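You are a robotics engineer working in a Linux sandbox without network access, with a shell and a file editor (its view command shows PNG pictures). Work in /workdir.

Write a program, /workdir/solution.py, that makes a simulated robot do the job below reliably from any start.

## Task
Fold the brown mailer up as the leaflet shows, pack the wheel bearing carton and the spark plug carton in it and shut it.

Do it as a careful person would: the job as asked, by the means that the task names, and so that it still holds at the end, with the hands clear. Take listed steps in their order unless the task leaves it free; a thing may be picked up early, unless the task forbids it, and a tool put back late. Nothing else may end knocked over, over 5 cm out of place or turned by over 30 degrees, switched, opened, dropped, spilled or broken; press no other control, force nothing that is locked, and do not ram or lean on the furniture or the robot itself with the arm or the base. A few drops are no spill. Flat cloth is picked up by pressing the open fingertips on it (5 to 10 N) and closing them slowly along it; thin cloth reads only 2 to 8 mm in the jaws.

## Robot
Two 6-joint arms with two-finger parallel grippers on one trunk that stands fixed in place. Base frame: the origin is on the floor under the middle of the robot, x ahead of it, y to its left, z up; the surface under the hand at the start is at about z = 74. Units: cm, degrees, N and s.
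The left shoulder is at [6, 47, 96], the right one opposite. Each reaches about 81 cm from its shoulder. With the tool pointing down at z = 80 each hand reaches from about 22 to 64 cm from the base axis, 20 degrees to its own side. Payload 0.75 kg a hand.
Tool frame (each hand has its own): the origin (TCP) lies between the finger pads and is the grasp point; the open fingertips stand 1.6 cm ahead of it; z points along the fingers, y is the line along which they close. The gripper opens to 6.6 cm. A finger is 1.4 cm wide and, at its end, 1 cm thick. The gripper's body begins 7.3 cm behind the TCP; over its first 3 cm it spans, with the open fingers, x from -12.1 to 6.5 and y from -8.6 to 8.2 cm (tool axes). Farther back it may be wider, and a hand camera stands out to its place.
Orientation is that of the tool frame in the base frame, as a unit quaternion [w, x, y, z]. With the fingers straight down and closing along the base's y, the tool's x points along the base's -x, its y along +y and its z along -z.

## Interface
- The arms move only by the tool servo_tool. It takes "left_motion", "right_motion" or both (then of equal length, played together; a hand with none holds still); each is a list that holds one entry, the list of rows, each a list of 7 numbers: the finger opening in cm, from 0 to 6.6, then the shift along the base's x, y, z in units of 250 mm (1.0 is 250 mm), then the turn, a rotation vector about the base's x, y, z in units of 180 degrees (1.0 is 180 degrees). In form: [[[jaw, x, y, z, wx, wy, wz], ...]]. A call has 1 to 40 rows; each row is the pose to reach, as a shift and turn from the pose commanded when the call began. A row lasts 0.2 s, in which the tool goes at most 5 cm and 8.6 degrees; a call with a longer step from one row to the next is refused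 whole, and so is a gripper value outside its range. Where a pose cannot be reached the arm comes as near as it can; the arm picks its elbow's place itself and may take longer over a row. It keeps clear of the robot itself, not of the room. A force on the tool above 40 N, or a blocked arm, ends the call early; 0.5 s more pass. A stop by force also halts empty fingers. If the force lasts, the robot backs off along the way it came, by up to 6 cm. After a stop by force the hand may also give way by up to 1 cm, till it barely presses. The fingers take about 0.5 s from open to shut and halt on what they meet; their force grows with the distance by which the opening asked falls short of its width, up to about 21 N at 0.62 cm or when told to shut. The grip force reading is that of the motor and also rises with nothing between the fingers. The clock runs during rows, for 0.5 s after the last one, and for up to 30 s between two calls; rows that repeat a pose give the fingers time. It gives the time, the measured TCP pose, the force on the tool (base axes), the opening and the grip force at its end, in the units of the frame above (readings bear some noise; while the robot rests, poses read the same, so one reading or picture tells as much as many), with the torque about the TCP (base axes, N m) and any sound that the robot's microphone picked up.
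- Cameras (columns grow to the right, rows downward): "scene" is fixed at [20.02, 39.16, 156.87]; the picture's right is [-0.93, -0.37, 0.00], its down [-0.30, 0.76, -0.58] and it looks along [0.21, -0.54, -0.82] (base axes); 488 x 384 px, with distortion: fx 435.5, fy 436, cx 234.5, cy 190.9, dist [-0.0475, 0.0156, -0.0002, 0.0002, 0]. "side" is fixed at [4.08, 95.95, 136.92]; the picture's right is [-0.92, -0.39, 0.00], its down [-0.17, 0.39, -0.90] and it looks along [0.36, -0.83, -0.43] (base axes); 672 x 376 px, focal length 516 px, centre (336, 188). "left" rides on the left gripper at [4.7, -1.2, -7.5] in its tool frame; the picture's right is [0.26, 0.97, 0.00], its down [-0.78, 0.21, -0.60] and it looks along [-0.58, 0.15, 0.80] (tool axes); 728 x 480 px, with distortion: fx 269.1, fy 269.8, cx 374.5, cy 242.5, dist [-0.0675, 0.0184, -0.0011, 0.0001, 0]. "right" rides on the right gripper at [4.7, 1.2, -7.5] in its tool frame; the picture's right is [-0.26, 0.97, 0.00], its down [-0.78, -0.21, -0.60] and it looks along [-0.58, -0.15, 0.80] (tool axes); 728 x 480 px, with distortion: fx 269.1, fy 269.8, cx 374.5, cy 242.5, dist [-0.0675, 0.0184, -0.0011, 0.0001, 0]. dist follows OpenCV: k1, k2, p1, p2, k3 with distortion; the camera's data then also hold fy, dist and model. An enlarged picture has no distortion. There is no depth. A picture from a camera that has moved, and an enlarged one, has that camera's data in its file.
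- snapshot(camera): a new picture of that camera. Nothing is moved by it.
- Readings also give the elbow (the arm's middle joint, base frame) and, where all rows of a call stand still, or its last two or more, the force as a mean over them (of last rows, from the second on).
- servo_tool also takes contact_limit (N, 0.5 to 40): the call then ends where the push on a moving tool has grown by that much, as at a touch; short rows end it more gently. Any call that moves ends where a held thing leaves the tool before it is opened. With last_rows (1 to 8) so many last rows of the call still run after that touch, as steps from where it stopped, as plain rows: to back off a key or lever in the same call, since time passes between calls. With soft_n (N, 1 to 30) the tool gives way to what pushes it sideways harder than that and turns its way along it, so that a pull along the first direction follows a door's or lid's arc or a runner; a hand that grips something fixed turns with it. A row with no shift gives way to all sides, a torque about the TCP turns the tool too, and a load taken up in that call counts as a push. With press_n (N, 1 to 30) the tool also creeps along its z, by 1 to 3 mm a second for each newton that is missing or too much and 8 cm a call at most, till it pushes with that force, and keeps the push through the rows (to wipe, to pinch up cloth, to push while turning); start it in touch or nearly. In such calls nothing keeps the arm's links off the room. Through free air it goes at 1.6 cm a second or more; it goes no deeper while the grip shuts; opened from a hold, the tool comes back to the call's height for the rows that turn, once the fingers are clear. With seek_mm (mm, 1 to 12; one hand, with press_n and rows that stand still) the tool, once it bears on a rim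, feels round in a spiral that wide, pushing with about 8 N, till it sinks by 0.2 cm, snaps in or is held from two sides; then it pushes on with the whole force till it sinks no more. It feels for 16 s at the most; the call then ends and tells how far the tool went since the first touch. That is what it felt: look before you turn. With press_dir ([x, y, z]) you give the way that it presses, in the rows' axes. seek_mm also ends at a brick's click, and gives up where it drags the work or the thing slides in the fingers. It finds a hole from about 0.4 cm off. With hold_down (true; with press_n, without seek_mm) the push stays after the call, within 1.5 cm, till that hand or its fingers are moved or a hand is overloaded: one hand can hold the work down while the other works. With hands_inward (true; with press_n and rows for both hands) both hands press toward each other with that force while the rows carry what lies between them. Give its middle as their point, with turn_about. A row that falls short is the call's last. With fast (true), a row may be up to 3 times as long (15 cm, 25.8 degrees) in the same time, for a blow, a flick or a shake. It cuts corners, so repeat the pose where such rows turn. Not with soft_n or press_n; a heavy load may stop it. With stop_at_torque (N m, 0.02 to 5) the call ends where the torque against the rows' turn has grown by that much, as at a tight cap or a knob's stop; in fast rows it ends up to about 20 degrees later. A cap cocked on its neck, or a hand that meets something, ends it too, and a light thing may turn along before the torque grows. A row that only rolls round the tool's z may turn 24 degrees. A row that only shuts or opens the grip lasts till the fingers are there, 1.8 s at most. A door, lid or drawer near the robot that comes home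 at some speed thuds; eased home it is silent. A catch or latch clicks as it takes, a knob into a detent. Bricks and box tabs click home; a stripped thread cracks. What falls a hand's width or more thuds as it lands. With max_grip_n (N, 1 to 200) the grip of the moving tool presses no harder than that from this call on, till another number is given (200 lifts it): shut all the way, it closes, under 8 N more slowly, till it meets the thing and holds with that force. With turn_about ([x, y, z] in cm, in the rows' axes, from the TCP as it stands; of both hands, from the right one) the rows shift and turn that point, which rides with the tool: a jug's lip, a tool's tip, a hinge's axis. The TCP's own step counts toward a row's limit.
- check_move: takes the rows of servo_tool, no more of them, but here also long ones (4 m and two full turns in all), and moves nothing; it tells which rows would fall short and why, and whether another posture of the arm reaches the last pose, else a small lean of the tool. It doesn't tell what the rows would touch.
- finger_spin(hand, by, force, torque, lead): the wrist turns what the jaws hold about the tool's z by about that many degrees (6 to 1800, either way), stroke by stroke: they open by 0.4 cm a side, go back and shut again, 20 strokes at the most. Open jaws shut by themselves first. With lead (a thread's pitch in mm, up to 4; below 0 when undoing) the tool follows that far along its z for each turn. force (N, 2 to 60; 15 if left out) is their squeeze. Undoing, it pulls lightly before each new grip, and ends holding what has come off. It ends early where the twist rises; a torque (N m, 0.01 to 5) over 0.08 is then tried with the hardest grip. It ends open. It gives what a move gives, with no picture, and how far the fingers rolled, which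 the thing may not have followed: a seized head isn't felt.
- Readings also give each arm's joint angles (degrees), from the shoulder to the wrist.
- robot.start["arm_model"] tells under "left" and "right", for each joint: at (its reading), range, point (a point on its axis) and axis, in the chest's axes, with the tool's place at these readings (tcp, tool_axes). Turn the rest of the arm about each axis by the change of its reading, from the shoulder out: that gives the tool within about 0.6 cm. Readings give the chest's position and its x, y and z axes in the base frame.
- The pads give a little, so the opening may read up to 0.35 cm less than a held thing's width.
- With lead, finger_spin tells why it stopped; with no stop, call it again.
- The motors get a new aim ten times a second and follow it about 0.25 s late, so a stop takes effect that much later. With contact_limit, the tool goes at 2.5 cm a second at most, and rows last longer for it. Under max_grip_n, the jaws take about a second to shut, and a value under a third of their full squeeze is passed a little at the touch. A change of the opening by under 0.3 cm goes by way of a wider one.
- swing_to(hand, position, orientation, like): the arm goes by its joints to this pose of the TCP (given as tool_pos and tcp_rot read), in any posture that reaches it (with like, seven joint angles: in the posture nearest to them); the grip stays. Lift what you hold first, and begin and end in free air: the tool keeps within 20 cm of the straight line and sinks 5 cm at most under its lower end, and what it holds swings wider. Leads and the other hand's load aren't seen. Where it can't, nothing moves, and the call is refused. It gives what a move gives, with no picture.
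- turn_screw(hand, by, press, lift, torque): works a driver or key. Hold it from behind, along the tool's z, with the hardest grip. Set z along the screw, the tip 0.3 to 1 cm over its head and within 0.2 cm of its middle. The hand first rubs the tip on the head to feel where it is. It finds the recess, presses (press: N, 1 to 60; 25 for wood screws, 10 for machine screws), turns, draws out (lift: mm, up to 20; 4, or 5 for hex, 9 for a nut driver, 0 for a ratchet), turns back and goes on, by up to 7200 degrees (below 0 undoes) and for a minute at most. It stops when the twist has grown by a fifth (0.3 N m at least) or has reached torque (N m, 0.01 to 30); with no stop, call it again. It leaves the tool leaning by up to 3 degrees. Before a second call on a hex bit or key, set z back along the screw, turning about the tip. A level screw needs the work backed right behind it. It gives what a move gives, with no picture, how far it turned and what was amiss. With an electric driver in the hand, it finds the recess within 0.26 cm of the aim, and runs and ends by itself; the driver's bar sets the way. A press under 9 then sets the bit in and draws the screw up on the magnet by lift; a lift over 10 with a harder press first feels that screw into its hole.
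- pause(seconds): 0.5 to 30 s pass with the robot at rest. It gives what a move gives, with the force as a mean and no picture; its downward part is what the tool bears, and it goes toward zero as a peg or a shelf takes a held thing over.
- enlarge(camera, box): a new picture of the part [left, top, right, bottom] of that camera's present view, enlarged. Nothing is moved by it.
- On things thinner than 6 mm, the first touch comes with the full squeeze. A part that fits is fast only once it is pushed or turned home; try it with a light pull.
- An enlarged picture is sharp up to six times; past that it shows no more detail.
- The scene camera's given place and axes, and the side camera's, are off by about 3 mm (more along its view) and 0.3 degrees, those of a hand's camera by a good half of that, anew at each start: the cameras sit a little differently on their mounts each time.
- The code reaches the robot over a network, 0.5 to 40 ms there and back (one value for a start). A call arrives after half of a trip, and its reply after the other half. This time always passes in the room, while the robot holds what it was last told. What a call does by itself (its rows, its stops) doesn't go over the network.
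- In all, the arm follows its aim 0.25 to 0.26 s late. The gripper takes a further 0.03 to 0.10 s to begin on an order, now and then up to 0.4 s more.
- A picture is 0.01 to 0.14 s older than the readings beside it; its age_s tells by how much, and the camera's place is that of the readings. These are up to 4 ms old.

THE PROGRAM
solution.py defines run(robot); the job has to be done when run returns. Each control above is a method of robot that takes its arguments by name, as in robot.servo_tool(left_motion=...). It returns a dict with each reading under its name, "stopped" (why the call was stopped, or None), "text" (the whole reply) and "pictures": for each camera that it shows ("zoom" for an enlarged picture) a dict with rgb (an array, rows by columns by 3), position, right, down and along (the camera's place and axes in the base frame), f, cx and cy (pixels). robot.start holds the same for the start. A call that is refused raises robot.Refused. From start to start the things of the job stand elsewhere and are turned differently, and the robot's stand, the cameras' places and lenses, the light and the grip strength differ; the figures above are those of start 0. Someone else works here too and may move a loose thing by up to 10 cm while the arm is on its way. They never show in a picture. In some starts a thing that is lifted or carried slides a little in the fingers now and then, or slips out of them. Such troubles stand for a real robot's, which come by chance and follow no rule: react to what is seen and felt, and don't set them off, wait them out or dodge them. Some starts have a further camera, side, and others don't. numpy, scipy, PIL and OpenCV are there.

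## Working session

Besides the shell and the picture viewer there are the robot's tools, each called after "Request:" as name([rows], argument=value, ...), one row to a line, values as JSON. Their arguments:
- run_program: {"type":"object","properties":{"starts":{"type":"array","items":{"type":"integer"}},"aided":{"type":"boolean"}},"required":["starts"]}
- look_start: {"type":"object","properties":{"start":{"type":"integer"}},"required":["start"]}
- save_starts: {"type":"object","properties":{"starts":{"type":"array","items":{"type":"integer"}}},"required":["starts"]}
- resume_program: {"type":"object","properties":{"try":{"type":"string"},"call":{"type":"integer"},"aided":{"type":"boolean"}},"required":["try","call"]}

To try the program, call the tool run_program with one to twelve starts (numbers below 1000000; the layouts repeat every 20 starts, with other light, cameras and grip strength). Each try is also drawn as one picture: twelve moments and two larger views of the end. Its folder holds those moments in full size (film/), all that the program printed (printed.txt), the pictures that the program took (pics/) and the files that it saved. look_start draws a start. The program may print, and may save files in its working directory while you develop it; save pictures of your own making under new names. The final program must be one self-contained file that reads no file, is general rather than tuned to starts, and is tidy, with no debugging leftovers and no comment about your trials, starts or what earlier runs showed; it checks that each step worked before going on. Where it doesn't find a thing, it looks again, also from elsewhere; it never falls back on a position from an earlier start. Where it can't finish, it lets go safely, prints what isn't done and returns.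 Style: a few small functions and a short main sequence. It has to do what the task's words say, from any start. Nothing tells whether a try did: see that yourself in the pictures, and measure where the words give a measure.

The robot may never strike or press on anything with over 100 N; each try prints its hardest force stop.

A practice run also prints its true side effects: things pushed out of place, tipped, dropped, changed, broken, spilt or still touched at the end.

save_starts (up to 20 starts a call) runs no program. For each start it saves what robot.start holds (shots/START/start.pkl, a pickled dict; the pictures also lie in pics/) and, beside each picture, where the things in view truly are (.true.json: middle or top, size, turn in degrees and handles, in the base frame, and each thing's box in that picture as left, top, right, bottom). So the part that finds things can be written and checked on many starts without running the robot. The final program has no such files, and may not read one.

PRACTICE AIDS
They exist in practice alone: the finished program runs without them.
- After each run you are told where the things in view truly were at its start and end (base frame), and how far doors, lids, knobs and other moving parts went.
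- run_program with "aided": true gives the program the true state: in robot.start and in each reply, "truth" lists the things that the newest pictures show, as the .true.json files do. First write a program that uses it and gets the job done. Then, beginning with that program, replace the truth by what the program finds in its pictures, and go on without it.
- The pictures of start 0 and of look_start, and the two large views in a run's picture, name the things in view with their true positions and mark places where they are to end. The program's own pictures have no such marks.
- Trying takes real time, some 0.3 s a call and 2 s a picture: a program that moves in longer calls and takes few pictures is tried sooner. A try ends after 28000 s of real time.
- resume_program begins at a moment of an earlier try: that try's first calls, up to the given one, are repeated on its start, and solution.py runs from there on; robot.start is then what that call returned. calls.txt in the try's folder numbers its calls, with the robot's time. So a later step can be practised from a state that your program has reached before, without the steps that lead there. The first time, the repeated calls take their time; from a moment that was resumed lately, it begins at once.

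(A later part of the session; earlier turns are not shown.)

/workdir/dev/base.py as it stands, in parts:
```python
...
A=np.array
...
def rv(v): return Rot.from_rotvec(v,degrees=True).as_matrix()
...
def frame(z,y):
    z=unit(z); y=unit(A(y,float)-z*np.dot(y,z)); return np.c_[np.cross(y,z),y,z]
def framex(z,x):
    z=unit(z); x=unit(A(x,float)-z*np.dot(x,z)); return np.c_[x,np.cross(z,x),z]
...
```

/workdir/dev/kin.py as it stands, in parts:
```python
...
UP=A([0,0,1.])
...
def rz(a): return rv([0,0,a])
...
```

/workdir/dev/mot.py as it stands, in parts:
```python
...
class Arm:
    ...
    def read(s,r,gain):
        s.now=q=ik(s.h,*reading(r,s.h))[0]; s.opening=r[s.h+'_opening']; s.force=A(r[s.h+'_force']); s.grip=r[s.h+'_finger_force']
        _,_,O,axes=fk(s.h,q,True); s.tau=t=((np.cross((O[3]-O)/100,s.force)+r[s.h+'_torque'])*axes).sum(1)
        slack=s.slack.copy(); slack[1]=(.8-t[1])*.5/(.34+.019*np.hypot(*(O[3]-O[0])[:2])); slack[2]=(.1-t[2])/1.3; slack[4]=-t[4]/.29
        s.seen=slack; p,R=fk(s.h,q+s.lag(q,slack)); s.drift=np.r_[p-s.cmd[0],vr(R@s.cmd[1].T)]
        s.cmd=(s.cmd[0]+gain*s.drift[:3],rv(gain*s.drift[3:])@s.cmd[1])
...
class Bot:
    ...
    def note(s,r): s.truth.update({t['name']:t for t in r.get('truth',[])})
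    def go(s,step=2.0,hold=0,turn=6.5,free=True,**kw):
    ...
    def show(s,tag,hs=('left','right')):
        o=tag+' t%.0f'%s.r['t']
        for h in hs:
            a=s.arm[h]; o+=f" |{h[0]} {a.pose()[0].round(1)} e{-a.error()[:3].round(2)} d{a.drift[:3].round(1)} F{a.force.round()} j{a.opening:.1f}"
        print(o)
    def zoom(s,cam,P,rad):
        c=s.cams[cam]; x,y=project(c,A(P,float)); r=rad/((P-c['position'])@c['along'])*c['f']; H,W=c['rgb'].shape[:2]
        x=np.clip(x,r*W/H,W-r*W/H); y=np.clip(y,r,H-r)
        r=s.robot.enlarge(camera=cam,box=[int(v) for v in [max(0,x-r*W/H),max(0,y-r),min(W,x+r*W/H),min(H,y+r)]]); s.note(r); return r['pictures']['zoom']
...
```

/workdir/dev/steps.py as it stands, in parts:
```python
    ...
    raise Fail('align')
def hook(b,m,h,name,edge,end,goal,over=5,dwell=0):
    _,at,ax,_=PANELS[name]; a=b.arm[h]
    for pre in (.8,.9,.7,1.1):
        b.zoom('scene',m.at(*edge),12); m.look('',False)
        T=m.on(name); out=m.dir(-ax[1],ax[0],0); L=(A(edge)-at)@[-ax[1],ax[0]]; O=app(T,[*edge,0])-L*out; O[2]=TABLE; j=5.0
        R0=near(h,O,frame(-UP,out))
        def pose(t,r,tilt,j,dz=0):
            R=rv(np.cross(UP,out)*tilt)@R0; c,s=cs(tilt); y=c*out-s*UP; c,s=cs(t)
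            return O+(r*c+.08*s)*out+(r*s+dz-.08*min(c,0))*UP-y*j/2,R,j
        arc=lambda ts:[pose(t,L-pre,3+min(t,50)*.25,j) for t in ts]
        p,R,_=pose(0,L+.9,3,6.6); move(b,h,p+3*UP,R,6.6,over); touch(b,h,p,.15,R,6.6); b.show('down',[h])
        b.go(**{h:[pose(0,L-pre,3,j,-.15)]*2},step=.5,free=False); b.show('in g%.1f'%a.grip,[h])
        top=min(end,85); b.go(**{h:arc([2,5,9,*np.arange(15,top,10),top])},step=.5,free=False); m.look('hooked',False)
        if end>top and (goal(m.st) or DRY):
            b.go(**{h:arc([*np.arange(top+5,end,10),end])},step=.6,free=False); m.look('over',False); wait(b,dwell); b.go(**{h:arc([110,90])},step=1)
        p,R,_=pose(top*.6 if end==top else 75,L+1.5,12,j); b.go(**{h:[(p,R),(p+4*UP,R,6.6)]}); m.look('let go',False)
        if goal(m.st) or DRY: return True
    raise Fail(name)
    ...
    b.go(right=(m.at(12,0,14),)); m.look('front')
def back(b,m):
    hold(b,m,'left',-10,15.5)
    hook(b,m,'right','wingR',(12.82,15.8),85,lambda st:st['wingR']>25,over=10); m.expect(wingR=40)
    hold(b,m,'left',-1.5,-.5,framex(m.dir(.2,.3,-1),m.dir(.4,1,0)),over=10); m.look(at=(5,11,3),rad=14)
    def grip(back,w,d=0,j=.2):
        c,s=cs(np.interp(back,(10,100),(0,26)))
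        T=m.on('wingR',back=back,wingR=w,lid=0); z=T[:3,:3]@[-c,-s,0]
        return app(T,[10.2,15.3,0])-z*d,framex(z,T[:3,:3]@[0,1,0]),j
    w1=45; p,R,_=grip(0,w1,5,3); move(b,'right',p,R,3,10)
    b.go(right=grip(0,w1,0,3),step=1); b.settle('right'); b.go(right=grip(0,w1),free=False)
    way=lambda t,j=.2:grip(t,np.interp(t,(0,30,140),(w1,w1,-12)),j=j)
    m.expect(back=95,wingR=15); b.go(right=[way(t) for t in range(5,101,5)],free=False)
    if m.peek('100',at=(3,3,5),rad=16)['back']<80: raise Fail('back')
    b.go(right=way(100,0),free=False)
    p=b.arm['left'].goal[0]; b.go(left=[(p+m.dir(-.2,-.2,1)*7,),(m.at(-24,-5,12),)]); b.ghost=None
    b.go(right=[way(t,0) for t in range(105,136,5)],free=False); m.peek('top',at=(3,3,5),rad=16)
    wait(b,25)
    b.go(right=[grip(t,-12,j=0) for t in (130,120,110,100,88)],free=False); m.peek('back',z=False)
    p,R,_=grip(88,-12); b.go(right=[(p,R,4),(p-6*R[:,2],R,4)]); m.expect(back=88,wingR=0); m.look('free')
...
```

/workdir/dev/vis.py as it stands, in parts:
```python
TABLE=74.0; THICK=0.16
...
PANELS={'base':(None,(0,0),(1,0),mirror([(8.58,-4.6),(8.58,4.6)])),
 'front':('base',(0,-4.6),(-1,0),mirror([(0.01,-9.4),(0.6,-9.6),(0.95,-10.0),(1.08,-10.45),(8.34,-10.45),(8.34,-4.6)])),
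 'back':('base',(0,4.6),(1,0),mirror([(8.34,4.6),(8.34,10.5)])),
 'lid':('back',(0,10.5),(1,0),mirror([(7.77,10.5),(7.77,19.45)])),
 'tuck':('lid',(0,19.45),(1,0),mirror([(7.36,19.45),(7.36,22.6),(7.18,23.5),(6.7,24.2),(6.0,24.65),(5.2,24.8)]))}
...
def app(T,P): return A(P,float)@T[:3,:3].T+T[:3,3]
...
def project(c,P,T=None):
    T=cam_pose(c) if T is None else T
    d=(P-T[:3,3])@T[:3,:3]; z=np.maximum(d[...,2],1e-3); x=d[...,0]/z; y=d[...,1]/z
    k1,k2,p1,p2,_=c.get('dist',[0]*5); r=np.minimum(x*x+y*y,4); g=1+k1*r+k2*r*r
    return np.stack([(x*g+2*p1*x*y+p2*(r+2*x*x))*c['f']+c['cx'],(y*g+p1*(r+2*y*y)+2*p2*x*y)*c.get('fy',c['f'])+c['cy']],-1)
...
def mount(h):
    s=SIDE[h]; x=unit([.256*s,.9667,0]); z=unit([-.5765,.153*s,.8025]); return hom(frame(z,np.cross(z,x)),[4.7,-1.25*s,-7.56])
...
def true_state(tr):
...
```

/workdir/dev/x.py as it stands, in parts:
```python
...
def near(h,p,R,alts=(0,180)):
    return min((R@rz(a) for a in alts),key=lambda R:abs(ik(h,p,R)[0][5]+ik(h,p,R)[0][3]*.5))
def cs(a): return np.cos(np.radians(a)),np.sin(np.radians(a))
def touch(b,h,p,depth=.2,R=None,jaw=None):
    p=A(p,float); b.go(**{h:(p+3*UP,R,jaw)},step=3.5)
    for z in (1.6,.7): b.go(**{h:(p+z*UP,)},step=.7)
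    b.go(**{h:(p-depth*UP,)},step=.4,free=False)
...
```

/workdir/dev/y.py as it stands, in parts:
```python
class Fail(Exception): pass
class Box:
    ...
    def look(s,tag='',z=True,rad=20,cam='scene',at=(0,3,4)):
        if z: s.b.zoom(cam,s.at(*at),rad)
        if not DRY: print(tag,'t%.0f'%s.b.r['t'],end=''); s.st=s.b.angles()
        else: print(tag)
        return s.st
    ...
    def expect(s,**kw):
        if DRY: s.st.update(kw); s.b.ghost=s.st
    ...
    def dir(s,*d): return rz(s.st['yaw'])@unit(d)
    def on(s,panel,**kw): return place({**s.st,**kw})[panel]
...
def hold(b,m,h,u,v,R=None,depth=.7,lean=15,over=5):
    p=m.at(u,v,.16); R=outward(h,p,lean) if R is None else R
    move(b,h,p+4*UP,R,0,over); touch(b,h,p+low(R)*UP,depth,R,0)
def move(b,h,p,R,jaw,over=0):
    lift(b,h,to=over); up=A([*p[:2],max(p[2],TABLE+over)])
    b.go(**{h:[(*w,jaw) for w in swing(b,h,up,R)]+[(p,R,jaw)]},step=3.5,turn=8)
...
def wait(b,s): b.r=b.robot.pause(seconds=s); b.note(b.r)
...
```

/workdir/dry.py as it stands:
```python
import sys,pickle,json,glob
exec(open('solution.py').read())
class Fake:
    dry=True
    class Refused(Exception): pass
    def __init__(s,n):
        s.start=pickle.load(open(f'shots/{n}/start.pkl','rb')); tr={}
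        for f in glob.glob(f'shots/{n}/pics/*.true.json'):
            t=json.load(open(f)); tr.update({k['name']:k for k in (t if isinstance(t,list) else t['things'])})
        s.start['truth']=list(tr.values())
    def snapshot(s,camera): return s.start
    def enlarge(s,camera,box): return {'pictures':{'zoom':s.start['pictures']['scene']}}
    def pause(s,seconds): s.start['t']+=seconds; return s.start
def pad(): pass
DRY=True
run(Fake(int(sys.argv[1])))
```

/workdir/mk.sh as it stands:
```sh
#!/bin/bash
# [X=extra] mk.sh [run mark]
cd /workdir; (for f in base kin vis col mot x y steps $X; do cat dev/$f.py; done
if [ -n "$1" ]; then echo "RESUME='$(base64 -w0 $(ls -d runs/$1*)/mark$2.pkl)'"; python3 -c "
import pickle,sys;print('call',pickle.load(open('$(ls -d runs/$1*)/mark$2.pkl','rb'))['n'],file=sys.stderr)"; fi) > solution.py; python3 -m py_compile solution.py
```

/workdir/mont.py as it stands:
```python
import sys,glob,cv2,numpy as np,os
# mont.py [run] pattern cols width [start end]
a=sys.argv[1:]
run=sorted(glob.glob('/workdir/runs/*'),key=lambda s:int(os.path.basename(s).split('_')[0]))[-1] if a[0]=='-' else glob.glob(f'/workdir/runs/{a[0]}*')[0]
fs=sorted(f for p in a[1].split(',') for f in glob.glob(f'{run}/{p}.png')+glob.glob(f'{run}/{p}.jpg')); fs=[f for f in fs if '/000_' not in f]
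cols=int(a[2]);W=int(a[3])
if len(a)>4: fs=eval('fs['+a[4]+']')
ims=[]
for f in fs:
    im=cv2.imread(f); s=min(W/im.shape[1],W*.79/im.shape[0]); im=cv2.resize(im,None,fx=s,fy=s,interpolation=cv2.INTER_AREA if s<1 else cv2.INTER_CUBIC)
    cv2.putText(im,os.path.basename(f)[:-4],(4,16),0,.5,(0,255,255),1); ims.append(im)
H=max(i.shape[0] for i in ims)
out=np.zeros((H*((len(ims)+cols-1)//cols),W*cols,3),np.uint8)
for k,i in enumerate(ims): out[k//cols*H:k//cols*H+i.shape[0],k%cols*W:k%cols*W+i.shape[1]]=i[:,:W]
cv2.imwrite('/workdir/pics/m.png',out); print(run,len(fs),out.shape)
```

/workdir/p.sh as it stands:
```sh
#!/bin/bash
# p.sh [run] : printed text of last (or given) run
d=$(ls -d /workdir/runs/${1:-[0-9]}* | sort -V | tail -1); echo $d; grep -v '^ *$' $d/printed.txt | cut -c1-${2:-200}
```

```bash
cd /workdir; ./p.sh "" 250 | grep -v "^ t"; head -12 $(ls -d runs/* | tail -1)/calls.txt
```

```text
/workdir/runs/029_start18
===== exp []
   !! {'lJ2': 0.9}
REACH left [45.58 68.39 34.95 -0.53 52.41  2.82] 59.29863071131655
   !! {'lJ2': -0.1}
REACH left [45.58 68.78 34.87 -0.53 52.1   2.82] 59.30767685927369
REACH left [45.58 68.78 34.87 -0.53 52.1   2.82] 59.30767685927369
REACH left [45.58 69.18 34.76 -0.53 51.81  2.82] 59.318906468772354
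REACH left [45.58 69.59 34.64 -0.53 51.52  2.82] 59.33231830004535
REACH left [45.58 70.01 34.49 -0.53 51.25  2.82] 59.34791087363421
REACH left [45.58 70.44 34.32 -0.53 50.98  2.82] 59.36568247120355
pre0.8 tilt3 step0.5 yaw0 dz-0.15 j5.0 ts(2, 5, 9, 12) lean0: e[-0.72  0.16  0.11] g2.1 tau[ 2.3 -3.8  1.8  0.  -0.2 -0.1] a0.2 -> 0.1 back1.6 e[-0.67  0.11 -0.09] shift[0. 0.]
   !! {'rplat': 1.0}
pre1.5 tilt3 step0.5 yaw0 dz-0.15 j5.0 ts(2, 5, 9, 12) lean0: e[-1.36  0.19  0.05] g4.5 tau[ 3.6 -4.6  2.3  0.1 -0.2 -0.2] a-0.0 -> 0.0 back1.8 e[-1.04  0.27 -0.05] shift[0. 0.]
pre0.8 tilt3 step2 yaw0 dz-0.15 j5.0 ts(12,) lean0: e[-0.71  0.16  0.1 ] g2.1 tau[ 2.  -3.   1.5  0.  -0.2 -0.1] a0.0 -> 0.0 back0.0 e[-0.08  0.01  0.2 ] shift[0. 0.]
pre0.8 tilt0 step0.5 yaw0 dz-0.15 j5.0 ts(2, 5, 9, 12) lean0: e[-0.32  0.25  0.28] g1.2 tau[ 1.3 -3.2  1.1  0.   0.3  0. ] a-0.1 -> -0.1 back-0.0 e[0.11 0.18 0.27] shift[0.02 0.01]
pre0.8 tilt-5 step0.5 yaw0 dz-0.15 j5.0 ts(2, 5, 9, 12) lean0: e[-0.38  0.16  0.7 ] g0.0 tau[ 0.7 -6.5  0.5 -0.2 -0.4  0.2] a0.1 -> 0.1 back-0.0 e[0.03 0.19 0.2 ] shift[-0.    0.01]
   !! {'lJ2': 0.5}
REACH left [45.36 68.65 26.9  -0.53 60.2   2.82] 60.02684861186566
REACH left [45.36 69.25 27.32 -0.53 59.19  2.82] 59.99666705156089
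   !! {'lJ2': 0.2}
REACH left [45.36 69.85 27.54 -0.53 58.36  2.82] 59.979706913651334
   !! {'lJ2': -0.5}
REACH left [45.36 70.26 27.62 -0.53 57.87  2.82] 59.973820855537106
REACH left [45.36 70.26 27.62 -0.53 57.87  2.82] 59.973820855537106
REACH left [45.36 70.69 27.65 -0.53 57.41  2.82] 59.97156568018011
REACH left [45.36 71.14 27.63 -0.53 56.98  2.82] 59.97294179717894
   !! {'lJ2': -0.9}
REACH left [45.36 71.6  27.57 -0.53 56.58  2.82] 59.97770761346652
REACH left [45.36 71.6  27.57 -0.53 56.58  2.82] 59.97770761346652
REACH left [45.36 72.09 27.46 -0.53 56.2   2.82] 59.985848942272604
STOP None ['left hand out of reach, approached as far as the arm can: row 2 (row 2: joint 2 at its end (1 is at the shoulder); short by 0.4 cm and 0.0 degrees)']
   !! {'lJ2': -2.2}
REACH left [45.46 70.77 30.35 -0.77 54.78  2.97] 59.75075969610736
REACH left [45.46 70.77 30.35 -0.77 54.78  2.97] 59.75075969610736
REACH left [45.45 71.47 29.58 -0.77 54.85  2.96] 59.81767182645848
REACH left [45.44 72.2  28.74 -0.76 54.96  2.95] 59.886400465157536
REACH left [45.43 72.96 27.84 -0.76 55.1   2.94] 59.956939365414385
REACH left [45.43 73.76 26.87 -0.75 55.28  2.93] 60.02928214565081
REACH left [45.42 74.6  25.8  -0.75 55.5   2.92] 60.103422292210155
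STOP None ['left hand out of reach, approached as far as the arm can: row 4 (row 4: joint 2 at its end (1 is at the shoulder); short by 0.5 cm and 0.0 degrees)']
pre1.5 tilt3 step2 yaw0 dz-0.15 j5.0 ts(12,) lean0: e[-0.71  0.24  0.11] g2.1 tau[ 2.  -3.7  1.4  0.1 -0.2 -0. ] a-0.0 -> -0.0 back-0.0 e[-0.06  0.02 -0.01] shift[ 0.7  -0.04]
pre0.8 tilt3 step0.5 yaw20 dz-0.15 j5.0 ts(2, 5, 9, 12) lean0: e[-0.85  0.34  0.08] g1.6 tau[ 2.3 -2.9  1.6  0.  -0.3  0. ] a-0.0 -> -0.0 back-0.0 e[-0.06  0.07  0.21] shift[ 0.1  -0.04]
pre0.8 tilt3 step0.5 yaw0 dz-0.6 j5.0 ts(2, 5, 9, 12) lean0: e[-1.09  0.14  0.49] g5.1 tau[ 3.  -8.2  0.9  0.2 -0.  -0.3] a-0.0 -> -0.0 back0.0 e[-0.02  0.    0.11] shift[-0.   -0.01]
pre0.8 tilt3 step0.5 yaw0 dz0.05 j5.0 ts(2, 5, 9, 12) lean0: e[-0.52  0.04 -0.13] g1.0 tau[ 2.  -2.   2.1 -0.  -0.3 -0. ] a-0.0 -> -0.0 back0.0 e[-0.    0.09  0.15] shift[ 0.21 -0.  ]
pre2.2 tilt3 step0.5 yaw0 dz-0.15 j5.0 ts(2, 5, 9, 12) lean0: e[-1.2   0.36  0.06] g3.4 tau[ 3.  -4.3  1.7  0.1 -0.1 -0.1] a-0.0 -> -0.0 back0.0 e[-0.05  0.06  0.11] shift[ 0.9  -0.08]
MARK 1 call 83
1 3.7 s servo_tool
2 5.5 s servo_tool
3 7.2 s servo_tool
4 9.5 s servo_tool
5 10.8 s servo_tool
6 10.8 s enlarge
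7 11.6 s servo_tool
8 14.3 s servo_tool
9 15.0 s servo_tool
10 16.4 s servo_tool
11 17.5 s servo_tool
12 19.3 s servo_tool
```

```bash
cd /workdir && python3 - <<'EOF'
s=open('dev/steps.py').read()
a=s.index('def hook('); e=s.index('def back(')
s=s[:a]+'''def hook(b,m,h,name,edge,end,goal,over=5,dwell=0,flip=False,slide=0):
    _,at,ax,_=PANELS[name]; a=b.arm[h]
    for pre in (1.1,1.3,.9,1.5):
        b.zoom('scene',m.at(*edge),12); m.look('',False)
        T=m.on(name); out=m.dir(-ax[1],ax[0],0); L=(A(edge)-at)@[-ax[1],ax[0]]; O=app(T,[*edge,0])-L*out; O[2]=TABLE; j=5.0
        R0=near(h,O,frame(-UP,out))@rz(180*flip)
        def pose(t,r,tilt,j,dz=0):
            R=rv(np.cross(UP,out)*tilt)@R0; c,s=cs(tilt); y=c*out-s*UP; c,s=cs(t)
            return O+(r*c+.08*s)*out+(r*s+dz-.08*min(c,0))*UP-y*j/2+m.dir(1,0,0)*np.interp(t,(25,70),(0,slide)),R,j
        arc=lambda ts:[pose(t,L-np.interp(t,(0,9,30,50),(pre,pre+.4,pre+.4,1)),3+min(t,50)*.25,j) for t in ts]
        p,R,_=pose(0,L+.7,3,6.6); move(b,h,p+3*UP,R,6.6,over); touch(b,h,p,.15,R,6.6); b.show('down',[h])
        b.go(**{h:[pose(0,L-pre,3,j,-.1)]*2},step=.5,free=False); b.show('in g%.1f'%a.grip,[h])
        top=min(end,85); b.go(**{h:arc([1.5,3,6,9,*np.arange(15,top,10),top])},step=.5,free=False); m.look('hooked',False)
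        if end>top and (goal(m.st) or DRY):
            b.go(**{h:arc([*np.arange(top+5,end,10),end])},step=.6,free=False); m.look('over',False); wait(b,dwell); b.go(**{h:arc([110,90])},step=1)
        p,R,_=pose(top*.6 if end==top else 75,L+1.5,12,j); b.go(**{h:[(p,R),(p+4*UP,R,6.6)]}); m.look('let go',False)
        if goal(m.st) or DRY: return True
    raise Fail(name)
def front(b,m):
    b.go(right=(m.at(15,-4,8),)); hold(b,m,'left',-2,4,framex(m.dir(.75,-.1,-1),m.dir(-1,.5,0)),depth=1.0)
    hook(b,m,'right','front',(3,-10.45),135,lambda st:st['front']>25,dwell=25,flip=True,slide=3.5); m.expect(front=88)
    b.go(right=(m.at(14,0,14),)); m.look('front')
'''+s[e:]
s=s.replace("hold(b,m,'left',-10,15.5)","hold(b,m,'left',-6,15.5,depth=1,over=10,lean=20)")
open('dev/steps.py','w').write(s)
EOF
./mk.sh 028 0; python3 dry.py 18 | cut -c1-100 | grep '!!\|REACH\|====\|Error\|hooked\|over\|let go\|down'
```

```text
===== front []
   !! {'hands': 0.4}
   !! {'hands': 0.7}
down t18 |r [28.4 -3.1 74. ] e[-0. -0.  0.] d[0.3 0.  0.2] F[-2. -4. -8.] j6.6
   !! {'hands': 0.9}
   !! {'hands': 0.8}
hooked
   !! {'hands': -0.2}
over
   !! {'hands': -0.2}
let go
===== back []
down t73 |r [ 52.  -10.7  74. ] e[-0. -0.  0.] d[0.3 0.  0.2] F[-2. -4. -8.] j6.6
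   !! {'hands': 0.8}
hooked
let go
   !! {'llid': 0.8}
===== ears [1]
   !! {'rJ7': 0.7, 'rJ5': 0.6}
===== side [1]
down t213 |r [ 33.6 -18.2  74. ] e[-0. -0.  0.] d[0.3 0.  0.2] F[-2. -4. -8.] j6.6
hooked
let go
over t236 |l [31.8  4.3 77.8] e[-0.  0.  0.] d[ 0.  -0.   0.1] F[-0.  2. -8.] j0.0 |r [34.7 -7.  79.
down t238 |l [31.8  4.3 77.8] e[-0.  0.  0.] d[ 0.  -0.   0.1] F[-0.  2. -8.] j0.0 |r [34.7 -6.7 78.call 6
```

```bash
cd /workdir && sed -i "s/framex(m.dir(.75,-.1,-1),m.dir(-1,.5,0))/framex(m.dir(.75,0,-1),m.dir(-1,-.2,0))/; s/hold(b,m,'left',-6,15.5,depth=1,over=10,lean=20)/hold(b,m,'left',-7,15.5,depth=1,over=10,lean=24)/" dev/steps.py; ./mk.sh 028 0; python3 dry.py 18 | cut -c1-100 | grep '!!\|REACH\|====\|Error\|hooked\|over\|let go\|down'
```

```text
===== front []
down t17 |r [28.4 -3.1 74. ] e[-0. -0.  0.] d[0.3 0.  0.2] F[-2. -4. -8.] j6.6
hooked
over
let go
===== back []
down t70 |r [ 52.  -10.7  74. ] e[-0. -0.  0.] d[0.3 0.  0.2] F[-2. -4. -8.] j6.6
hooked
let go
   !! {'llid': 0.8}
===== ears [1]
   !! {'rJ7': 0.7, 'rJ5': 0.6}
===== side [1]
down t210 |r [ 33.6 -18.2  74. ] e[-0. -0.  0.] d[0.3 0.  0.2] F[-2. -4. -8.] j6.6
hooked
let go
over t234 |l [31.8  4.3 77.8] e[-0.  0.  0.] d[ 0.  -0.   0.1] F[-0.  2. -8.] j0.0 |r [34.7 -7.  79.
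down t236 |l [31.8  4.3 77.8] e[-0.  0.  0.] d[ 0.  -0.   0.1] F[-0.  2. -8.] j0.0 |r [34.7 -6.7 78.call 6
```

Request:
resume_program(try="028_start18", call=6, aided=true)

```text
start 18: the program ran to its end; ended at 82 s after 43 calls; force stops 0; side effects: mailer is still touched; picture: runs/030_start18/film.png
truly, at the start (base frame, cm): brown mailer middle [33.3, -0.6, 74.1], turned -94.0 degrees; wheel bearing carton middle [47.2, -22.3, 74.8], turned 144.0 degrees; brown mailer inside top [33.7, -0.6, 74.2], turned -94.0 degrees; spark plug carton middle [37.2, -27.0, 75.0], turned 60.0 degrees; brown mailer back wall middle [40.8, -1.1, 74.1], turned to -0.0 degrees (shut 90.0, open 0.0); brown mailer left outer wall middle [34.0, 10.9, 74.1], turned to -0.0 degrees (shut 90.0, open 0.0); brown mailer left back ear middle [41.3, 9.2, 74.1], turned to 0.0 degrees (shut 90.0, open 0.0); brown mailer right inner wall middle [32.1, -18.4, 74.1], turned to -0.0 degrees (shut 90.0, open 0.0); brown mailer front wall middle [25.8, -0.1, 74.1], turned to 0.0 degrees (shut 90.0, open 0.0); brown mailer left wall top middle [34.2, 14.1, 74.1], turned to -0.0 degrees (shut 90.0, open 0.0); brown mailer left front ear middle [26.6, 10.2, 74.1], turned to -0.0 degrees (shut 90.0, open 0.0); brown mailer right wall top middle [32.3, -15.3, 74.1], turned to -0.0 degrees (shut 90.0, open 0.0); brown mailer right lid wing middle [47.6, -11.5, 74.1], turned to 0.0 degrees (shut 90.0, open 0.0); brown mailer left inner wall middle [34.4, 17.2, 74.1], turned to -0.0 degrees (shut 90.0, open 0.0); brown mailer lid middle [48.2, -1.6, 74.1], turned to -0.0 degrees (shut 90.0, open 0.0); brown mailer right back ear middle [39.9, -11.4, 74.1], turned to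 0.0 degrees (shut 90.0, open 0.0)
truly, at the end (base frame, cm): brown mailer middle [37.7, -1.2, 74.1], turned -83.0 degrees; wheel bearing carton middle [47.2, -22.3, 74.8], turned 144.0 degrees; brown mailer inside top [38.1, -1.2, 74.2], turned -83.0 degrees; spark plug carton middle [37.2, -27.0, 75.0], turned 60.0 degrees; brown mailer back wall middle [45.2, -0.3, 74.1], turned to 0.0 degrees (shut 90.0, open 0.0); brown mailer left back ear middle [43.7, 9.9, 74.1], turned to 0.0 degrees (shut 90.0, open 0.0); brown mailer left outer wall middle [36.3, 10.2, 74.1], turned to 0.0 degrees (shut 90.0, open 0.0); brown mailer front wall middle [30.3, -2.2, 74.1], turned to -0.0 degrees (shut 90.0, open 0.0); brown mailer lid middle [52.6, 0.7, 74.1], turned to -0.0 degrees (shut 90.0, open 0.0); brown mailer left wall top middle [35.9, 13.4, 74.1], turned to 0.9 degrees (shut 90.0, open 0.0); brown mailer left front ear middle [29.1, 8.1, 74.1], turned to 0.0 degrees (shut 90.0, open 0.0); brown mailer left lid wing middle [51.4, 10.5, 74.1], turned to 0.0 degrees (shut 90.0, open 0.0); brown mailer right back ear middle [46.4, -10.5, 74.1], turned to 0.0 degrees (shut 90.0, open 0.0); brown mailer right front ear middle [31.7, -12.4, 74.1], turned to 0.0 degrees (shut 90.0, open 0.0); brown mailer right outer wall middle [39.2, -12.7, 74.1], turned to 0.1 degrees (shut 90.0, open 0.0); brown mailer left inner wall middle [35.5, 16.5, 74.2], turned to -0.0 degrees (shut 90.0, open 0.0)
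truly, parts that move: brown mailer back wall turns from 90 (shut) to 0 (open) degrees: -0 at the start, -0 to -0 on the way, 0 at the end; brown mailer left outer wall turns from 90 (shut) to 0 (open) degrees: -0 at the start, -0 to -0 on the way, 0 at the end; brown mailer left back ear turns from 90 (shut) to 0 (open) degrees: 0 at the start, 0 to 0 on the way, 0 at the end; brown mailer right inner wall turns from 90 (shut) to 0 (open) degrees: -0 at the start, -0 to -0 on the way, -0 at the end; brown mailer front wall turns from 90 (shut) to 0 (open) degrees: 0 at the start, 0 to 0.2 on the way, -0 at the end; brown mailer left wall top turns from 90 (shut) to 0 (open) degrees: -0 at the start, -0 to 1 on the way, 0.9 at the end; brown mailer left front ear turns from 90 (shut) to 0 (open) degrees: -0 at the start, -0 to -0 on the way, 0 at the end; brown mailer right wall top turns from 90 (shut) to 0 (open) degrees: -0 at the start, -0 to 1 on the way, 0.7 at the end
: -82.8}
let go t82    {'topR': 0.7, 'topL': 0.9, 'x': 37.7, 'y': -1.2, 'yaw': -82.7}
FAILED front
```

```bash
cd /workdir; ./p.sh "" 250 | sed "s/'//g; s/: /=/g"; python3 mont.py - 'pics/*' 4 400
```

```text
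/workdir/runs/030_start18
===== front []
 t20    {topR=1.0, topL=1.0, x=36.3, y=-0.4, yaw=-90.9}
down t30 |r [28.3 -3.3 74.1] e[-0.12 -0.02  0.13] d[-0.4 -0.7 -1.4] F[ -5. -12.  11.] j6.6
in g1.9 t31 |r [28.5 -3.1 74.1] e[-0.91  0.2   0.05] d[-1.  -0.  -0.8] F[-14. -16.   7.] j5.1
hooked t37    {topR=0.9, topL=1.0, x=36.6, y=-0.8, yaw=-90.0}
let go t39    {topR=0.9, topL=1.0, x=36.6, y=-0.8, yaw=-90.0}
 t39    {topR=0.9, topL=1.0, x=36.6, y=-0.8, yaw=-90.0}
down t45 |r [28.8 -3.8 74.2] e[ 0.01 -0.03  0.13] d[-0.1 -0.3 -0.5] F[-0. -2.  7.] j6.6
in g3.1 t46 |r [29.  -3.6 74.1] e[-0.93  0.17  0.05] d[-0.9  0.2 -0.3] F[-13. -16.   5.] j5.1
hooked t52    {topR=0.8, topL=1.0, x=37.0, y=-1.0, yaw=-87.5}
let go t53    {topR=0.8, topL=1.0, x=37.0, y=-1.0, yaw=-87.5}
 t53    {topR=0.8, topL=1.0, x=37.0, y=-1.0, yaw=-87.5}
down t59 |r [29.3 -4.3 74.1] e[-0.    0.06  0.11] d[-0.2 -0.3 -0.7] F[-4. -8.  8.] j6.6
in g2.4 t61 |r [29.3 -4.2 74.1] e[-0.81  0.1   0.05] d[-0.9 -0.  -0.6] F[-13. -16.   7.] j5.1
hooked t66    {topR=0.8, topL=1.0, x=37.2, y=-1.0, yaw=-86.0}
let go t68    {topR=0.8, topL=1.0, x=37.2, y=-1.1, yaw=-86.0}
 t68    {topR=0.8, topL=1.0, x=37.2, y=-1.1, yaw=-86.0}
down t74 |r [29.6 -4.5 74.1] e[-0.02  0.05  0.12] d[-0.3 -0.5 -1.1] F[ 3.  4. 10.] j6.6
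in g5.2 t75 |r [29.7 -4.3 74. ] e[-1.27  0.18 -0.01] d[-1.4 -0.1 -1.2] F[-19. -18.  10.] j5.2
hooked t81    {topR=0.7, topL=0.9, x=37.7, y=-1.2, yaw=-82.8}
let go t82    {topR=0.7, topL=0.9, x=37.7, y=-1.2, yaw=-82.7}
FAILED front
/workdir/runs/030_start18 5 (632, 1600, 3)
```

```bash
cd /workdir && cat > dev/t1.py <<'EOF'
def trial(b,m,h,name,edge,pre=.8,tilt=3,dz=-.1,j=5.,pics=False,zs=(0,.06,.12,.18,.25,.35,.5)):
    _,at,ax,_=PANELS[name]; a=b.arm[h]; m.look('',False); x0=m.at(0,0)
    T=m.on(name); out=m.dir(-ax[1],ax[0],0); L=(A(edge)-at)@[-ax[1],ax[0]]; O=app(T,[*edge,0])-L*out; O[2]=TABLE
    R=rv(np.cross(UP,out)*tilt)@near(h,O,frame(-UP,out))@rz(180); y=R[:,1]*np.sign(R[:,1]@out)
    pose=lambda r,z,j:(O+r*out+z*UP-y*j/2,R,j)
    def rep(tag):
        p,Q=a.pose(); yy=Q[:,1]*np.sign(Q[:,1]@out); tip=p+yy*a.opening/2-O
        print(f'  {tag} r{tip@out-L:.2f} z{tip[2]:.3f} lat{tip@np.cross(UP,out):.2f} tilt{-np.degrees(yy[2]):.1f} g{a.grip:.1f} tau{a.tau.round(1)} ang{true_state(b.truth)[name]:.1f} box{(A([true_state(b.truth)[k] for k in "xy"])-x0[:2])@out[:2]:.2f}')
    def pic():
        if pics:
            c={**b.cams[h]}; P=A([0,np.sign(R[:,1]@out)*j/2,1.4]); x,yy=project(c,P,mount(h)); b.note(b.robot.enlarge(camera=h,box=[int(x-60),int(yy-40),int(x+60),int(yy+40)]))
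    print('trial',pre,tilt)
    p,R,_=pose(L+.6,0,6.6); b.go(**{h:(p+1.6*UP,R,6.6)}); b.go(**{h:(p+.7*UP,)},step=.7); b.go(**{h:(p+dz*UP,)},step=.4,free=False); rep('down')
    b.go(**{h:[pose(L-pre,dz,j)]*2},step=.5,free=False); rep('in'); pic()
    for i,z in enumerate(zs):
        b.go(**{h:pose(L-pre,z,j)},step=1,free=False); rep(z)
        if i in(2,4,6): pic()
    p,R,_=pose(L+1,1,j); q=pose(L-1.5,0,j)[0]; b.go(**{h:[(p,),(p+1.5*UP,)]},step=1)
def exp(b,m):
    b.go(right=(m.at(15,-4,8),)); hold(b,m,'left',-.5,4,framex(m.dir(.75,0,-1),m.dir(-1,-.2,0)),depth=1.1)
    p=m.at(3,-8,4); move(b,'right',p,near('right',p,frame(-UP,m.dir(0,1,0)))@rz(180),6.6,4); m.look(at=(3,-8,0),rad=12)
    for kw in [dict(pics=True),dict(pre=.4),dict(tilt=2,pre=.6),dict(tilt=6),dict(tilt=9,pics=True)]: trial(b,m,'right','front',(2.5,-10.45),**kw)
STEPS=[(align,),(exp,)]
EOF
X=t1 ./mk.sh 028 0;  python3 dry.py 18 | grep '!!\|Error'
```

```text
   !! {'rplat': 0.8}
   !! {'rplat': 0.8}
   !! {'rplat': 1.0}
   !! {'rplat': 0.4}
   !! {'rplat': 0.9}
   !! {'rplat': 0.8}
   !! {'rplat': -0.0}call 6
```

Request:
resume_program(try="028_start18", call=6, aided=true)

```text
start 18: the program ran to its end; ended at 87 s after 77 calls; force stops 0; side effects: mailer is still touched; picture: runs/031_start18/film.png
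truly, at the start (base frame, cm): brown mailer middle [33.3, -0.6, 74.1], turned -94.0 degrees; wheel bearing carton middle [47.2, -22.3, 74.8], turned 144.0 degrees; brown mailer inside top [33.7, -0.6, 74.2], turned -94.0 degrees; spark plug carton middle [37.2, -27.0, 75.0], turned 60.0 degrees; brown mailer back wall middle [40.8, -1.1, 74.1], turned to -0.0 degrees (shut 90.0, open 0.0); brown mailer left outer wall middle [34.0, 10.9, 74.1], turned to -0.0 degrees (shut 90.0, open 0.0); brown mailer left back ear middle [41.3, 9.2, 74.1], turned to 0.0 degrees (shut 90.0, open 0.0); brown mailer right inner wall middle [32.1, -18.4, 74.1], turned to -0.0 degrees (shut 90.0, open 0.0); brown mailer front wall middle [25.8, -0.1, 74.1], turned to 0.0 degrees (shut 90.0, open 0.0); brown mailer left wall top middle [34.2, 14.1, 74.1], turned to -0.0 degrees (shut 90.0, open 0.0); brown mailer left front ear middle [26.6, 10.2, 74.1], turned to -0.0 degrees (shut 90.0, open 0.0); brown mailer right wall top middle [32.3, -15.3, 74.1], turned to -0.0 degrees (shut 90.0, open 0.0); brown mailer right lid wing middle [47.6, -11.5, 74.1], turned to 0.0 degrees (shut 90.0, open 0.0); brown mailer left inner wall middle [34.4, 17.2, 74.1], turned to -0.0 degrees (shut 90.0, open 0.0); brown mailer lid middle [48.2, -1.6, 74.1], turned to -0.0 degrees (shut 90.0, open 0.0); brown mailer right back ear middle [39.9, -11.4, 74.1], turned to 0.0 degrees (shut 90.0, open 0.0)
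truly, at the end (base frame, cm): brown mailer middle [37.0, -1.0, 74.1], turned -89.0 degrees; wheel bearing carton middle [47.2, -22.3, 74.8], turned 144.0 degrees; brown mailer inside top [37.4, -1.0, 74.2], turned -89.0 degrees; spark plug carton middle [37.2, -27.0, 75.0], turned 60.0 degrees; brown mailer back wall middle [44.6, -0.8, 74.1], turned to 0.0 degrees (shut 90.0, open 0.0); brown mailer front wall middle [29.5, -1.1, 74.1], turned to 0.3 degrees (shut 90.0, open 0.0); brown mailer right front ear middle [29.9, -11.4, 74.1], turned to 0.0 degrees (shut 90.0, open 0.0); brown mailer left back ear middle [44.2, 9.5, 74.1], turned to 0.1 degrees (shut 90.0, open 0.0); brown mailer left outer wall middle [36.8, 10.6, 74.1], turned to 0.0 degrees (shut 90.0, open 0.0); brown mailer lid middle [52.0, -0.7, 74.1], turned to -0.0 degrees (shut 90.0, open 0.0); brown mailer right back ear middle [44.6, -11.2, 74.1], turned to 0.1 degrees (shut 90.0, open 0.0); brown mailer left front ear middle [29.5, 9.2, 74.1], turned to 0.0 degrees (shut 90.0, open 0.0); brown mailer right outer wall middle [37.2, -12.5, 74.1], turned to 0.1 degrees (shut 90.0, open 0.0); brown mailer left wall top middle [36.7, 13.8, 74.1], turned to 0.9 degrees (shut 90.0, open 0.0); brown mailer left lid wing middle [51.8, 9.2, 74.1], turned to 0.0 degrees (shut 90.0, open 0.0); brown mailer right lid wing middle [52.2, -10.6, 74.1], turned to 0.0 degrees (shut 90.0, open 0.0)
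truly, parts that move: brown mailer back wall turns from 90 (shut) to 0 (open) degrees: -0 at the start, -0 to 0.1 on the way, 0 at the end; brown mailer left outer wall turns from 90 (shut) to 0 (open) degrees: -0 at the start, -0 to 0.1 on the way, 0 at the end; brown mailer left back ear turns from 90 (shut) to 0 (open) degrees: 0 at the start, 0 to 0.1 on the way, 0.1 at the end; brown mailer right inner wall turns from 90 (shut) to 0 (open) degrees: -0 at the start, -0 to -0 on the way, -0 at the end; brown mailer front wall turns from 90 (shut) to 0 (open) degrees: 0 at the start, 0 to 0.4 on the way, 0.3 at the end; brown mailer left wall top turns from 90 (shut) to 0 (open) degrees: -0 at the start, -0 to 1 on the way, 0.9 at the end; brown mailer left front ear turns from 90 (shut) to 0 (open) degrees: -0 at the start, -0 to -0 on the way, 0 at the end; brown mailer right wall top turns from 90 (shut) to 0 (open) degrees: -0 at the start, -0 to 1 on the way, 0.8 at the end
tilt9.1 g0.1 tau[ 0.4  3.4  1.   0.  -0.4  0. ] ang0.3 box0.00
   !! {'rplat': 0.6}
MARK 1 call 83
```

```bash
cd /workdir; ./p.sh "" 250 | sed "s/'//g; s/: /=/g"; python3 mont.py - 'pics/*' 4 400 1:
```

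```text
/workdir/runs/031_start18
===== exp []
 t25    {topR=1.0, topL=1.0, x=36.5, y=-0.7, yaw=-90.8}
 t25    {topR=1.0, topL=1.0, x=36.5, y=-0.7, yaw=-90.8}
trial 0.8 3
  down r0.66 z-0.014 lat0.16 tilt2.7 g0.3 tau[ 0.8 -3.5  0.8  0.1  0.4 -0.1] ang0.2 box-0.03
  in r-0.08 z-0.035 lat0.06 tilt2.6 g2.5 tau[ 2.2 -4.9  1.4  0.  -0.2 -0.2] ang0.2 box-0.04
  0 r-0.15 z0.011 lat-0.08 tilt2.4 g1.6 tau[1.8 3.5 1.8 0.1 0.2 0. ] ang0.2 box-0.10
  0.06 r-0.35 z0.133 lat-0.18 tilt2.7 g0.1 tau[0.6 3.3 1.1 0.1 0.2 0. ] ang0.0 box-0.17
  0.12 r-0.79 z0.294 lat-0.07 tilt3.1 g0.2 tau[-0.2  3.   0.3  0.1  0.3  0. ] ang0.0 box-0.17
  0.18 r-0.83 z0.385 lat-0.12 tilt3.1 g0.1 tau[0.3 3.3 0.6 0.1 0.1 0. ] ang0.0 box-0.17
  0.25 r-0.85 z0.430 lat-0.15 tilt3.2 g0.1 tau[ 0.3  3.3  0.2  0.1 -0.   0. ] ang0.0 box-0.17
  0.35 r-0.89 z0.593 lat-0.20 tilt3.1 g0.1 tau[ 0.   3.1  0.3  0.1 -0.3  0. ] ang0.0 box-0.17
  0.5 r-0.89 z0.701 lat-0.20 tilt3.1 g0.1 tau[ 0.2  3.3  0.8  0.  -0.4 -0. ] ang0.0 box-0.17
   !! {rplat=1.0}
 t38    {topR=0.9, topL=1.0, x=36.7, y=-0.8, yaw=-90.2}
trial 0.4 3
  down r0.58 z-0.004 lat-0.19 tilt3.2 g0.0 tau[-0.3 -1.6  0.6 -0.   0.3  0. ] ang0.0 box-0.02
  in r-0.13 z-0.024 lat-0.18 tilt3.0 g0.2 tau[ 1.5 -2.7  0.7 -0.  -0.3 -0. ] ang0.0 box-0.12
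  0 r-0.14 z0.121 lat-0.14 tilt2.8 g0.3 tau[ 0.9  3.6  1.7  0.1 -0.3  0. ] ang0.0 box-0.12
  0.06 r-0.34 z0.293 lat-0.13 tilt3.1 g0.1 tau[ 0.4  3.2  1.3  0.1 -0.3  0. ] ang0.0 box-0.12
  0.12 r-0.36 z0.322 lat-0.15 tilt3.1 g0.0 tau[ 0.4  3.5  1.4  0.1 -0.3  0. ] ang0.0 box-0.12
  0.18 r-0.40 z0.374 lat-0.09 tilt3.1 g0.0 tau[-0.   3.2  1.4  0.1 -0.3  0. ] ang0.0 box-0.13
  0.25 r-0.43 z0.511 lat-0.12 tilt3.1 g0.1 tau[ 0.5  3.1  1.1  0.  -0.3  0. ] ang0.0 box-0.13
  0.35 r-0.40 z0.584 lat-0.08 tilt3.1 g0.1 tau[ 0.5  3.5  1.7  0.  -0.3 -0. ] ang0.0 box-0.13
  0.5 r-0.43 z0.731 lat-0.13 tilt3.1 g0.0 tau[ 0.6  3.4  1.3  0.  -0.3  0. ] ang0.0 box-0.13
 t50    {topR=0.9, topL=1.0, x=36.8, y=-0.8, yaw=-90.0}
trial 0.6 2
  down r0.48 z0.035 lat-0.11 tilt2.1 g0.1 tau[ 0.4 -1.8  0.4 -0.1  0.3 -0.1] ang-0.0 box0.00
  in r-0.16 z-0.048 lat-0.04 tilt1.8 g1.8 tau[ 1.3 -2.2  1.7 -0.1 -0.3 -0. ] ang-0.0 box-0.10
  0 r-0.28 z0.155 lat0.02 tilt1.6 g0.1 tau[0.3 3.5 1.9 0.  0.  0.1] ang-0.0 box-0.10
  0.06 r-0.63 z0.337 lat0.07 tilt1.9 g0.2 tau[0.  3.7 1.8 0.  0.1 0. ] ang-0.0 box-0.10
  0.12 r-0.65 z0.373 lat0.04 tilt2.0 g0.0 tau[ 0.5  3.   1.7  0.1 -0.   0. ] ang-0.0 box-0.10
  0.18 r-0.73 z0.573 lat-0.04 tilt2.0 g0.1 tau[ 0.   3.2  1.   0.1 -0.2  0. ] ang-0.0 box-0.10
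  0.25 r-0.75 z0.611 lat-0.06 tilt2.1 g0.1 tau[-0.1  3.3  0.9  0.1 -0.2  0. ] ang-0.0 box-0.10
  0.35 r-0.75 z0.683 lat-0.07 tilt2.0 g0.1 tau[ 0.   3.5  1.4  0.1 -0.3  0. ] ang-0.0 box-0.10
  0.5 r-0.75 z0.902 lat-0.05 tilt2.0 g0.1 tau[ 0.1  3.2  1.5  0.1 -0.3  0. ] ang-0.0 box-0.10
 t62    {topR=0.8, topL=0.9, x=36.9, y=-0.9, yaw=-89.3}
trial 0.8 6
  down r0.54 z0.011 lat0.06 tilt5.9 g0.1 tau[ 0.3 -2.9 -1.5  0.2  0.4  0. ] ang-0.0 box0.00
  in r-0.12 z0.009 lat0.01 tilt5.6 g2.1 tau[ 1.9 -3.3  2.2  0.  -0.2 -0.1] ang-0.0 box-0.08
  0 r-0.15 z0.063 lat-0.04 tilt5.5 g2.0 tau[ 2.1  3.1  2.6 -0.  -0.3 -0. ] ang-0.0 box-0.09
  0.06 r-0.81 z0.308 lat0.09 tilt5.8 g0.0 tau[ 0.2  3.2  2.1  0.1 -0.2  0.1] ang-0.0 box-0.12
  0.12 r-0.83 z0.358 lat0.06 tilt5.8 g0.1 tau[ 0.4  3.3  2.1  0.1 -0.2  0.1] ang-0.0 box-0.12
  0.18 r-0.88 z0.426 lat0.04 tilt5.9 g0.1 tau[-0.   3.3  1.7  0.1 -0.3  0.1] ang-0.0 box-0.12
  0.25 r-0.87 z0.496 lat0.05 tilt5.9 g0.0 tau[ 0.3  3.2  2.   0.1 -0.3  0.1] ang-0.0 box-0.12
  0.35 r-0.88 z0.547 lat0.05 tilt5.8 g0.0 tau[-0.2  3.5  2.1  0.  -0.3  0. ] ang-0.0 box-0.12
  0.5 r-0.90 z0.767 lat0.07 tilt5.8 g0.0 tau[ 0.4  3.3  2.   0.1 -0.3  0.1] ang-0.0 box-0.12
   !! {rplat=1.0}
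 t74    {topR=0.8, topL=0.9, x=37.0, y=-1.0, yaw=-88.9}
trial 0.8 9
  down r0.58 z0.066 lat-0.09 tilt9.1 g0.0 tau[ 0.6 -3.7 -2.1  0.3  0.5 -0.1] ang-0.0 box0.00
  in r-0.41 z0.148 lat-0.24 tilt8.6 g1.0 tau[ 1.7 -3.1  1.5  0.  -0.2 -0. ] ang-0.0 box0.00
  0 r-0.43 z0.197 lat-0.23 tilt8.6 g0.8 tau[ 1.9  3.2  2.  -0.  -0.3 -0. ] ang0.4 box0.00
  0.06 r-0.97 z0.540 lat-0.22 tilt9.0 g0.1 tau[ 0.2  3.1 -0.6  0.   0.3  0. ] ang0.3 box0.00
  0.12 r-0.97 z0.560 lat-0.23 tilt9.0 g0.1 tau[-0.2  3.   0.7  0.1 -0.1  0. ] ang0.3 box0.00
  0.18 r-0.99 z0.588 lat-0.25 tilt9.1 g0.0 tau[-0.3  3.2  0.6  0.  -0.1  0. ] ang0.3 box0.00
  0.25 r-0.99 z0.618 lat-0.24 tilt9.1 g0.1 tau[ 0.2  3.2  0.7  0.  -0.2  0. ] ang0.3 box0.00
  0.35 r-1.04 z0.816 lat-0.33 tilt9.2 g0.0 tau[-0.1  3.4 -0.1  0.1 -0.3  0. ] ang0.3 box0.00
  0.5 r-1.02 z0.887 lat-0.24 tilt9.1 g0.1 tau[ 0.4  3.4  1.   0.  -0.4  0. ] ang0.3 box0.00
   !! {rplat=0.6}
MARK 1 call 83
/workdir/runs/031_start18 9 (948, 1600, 3)
```

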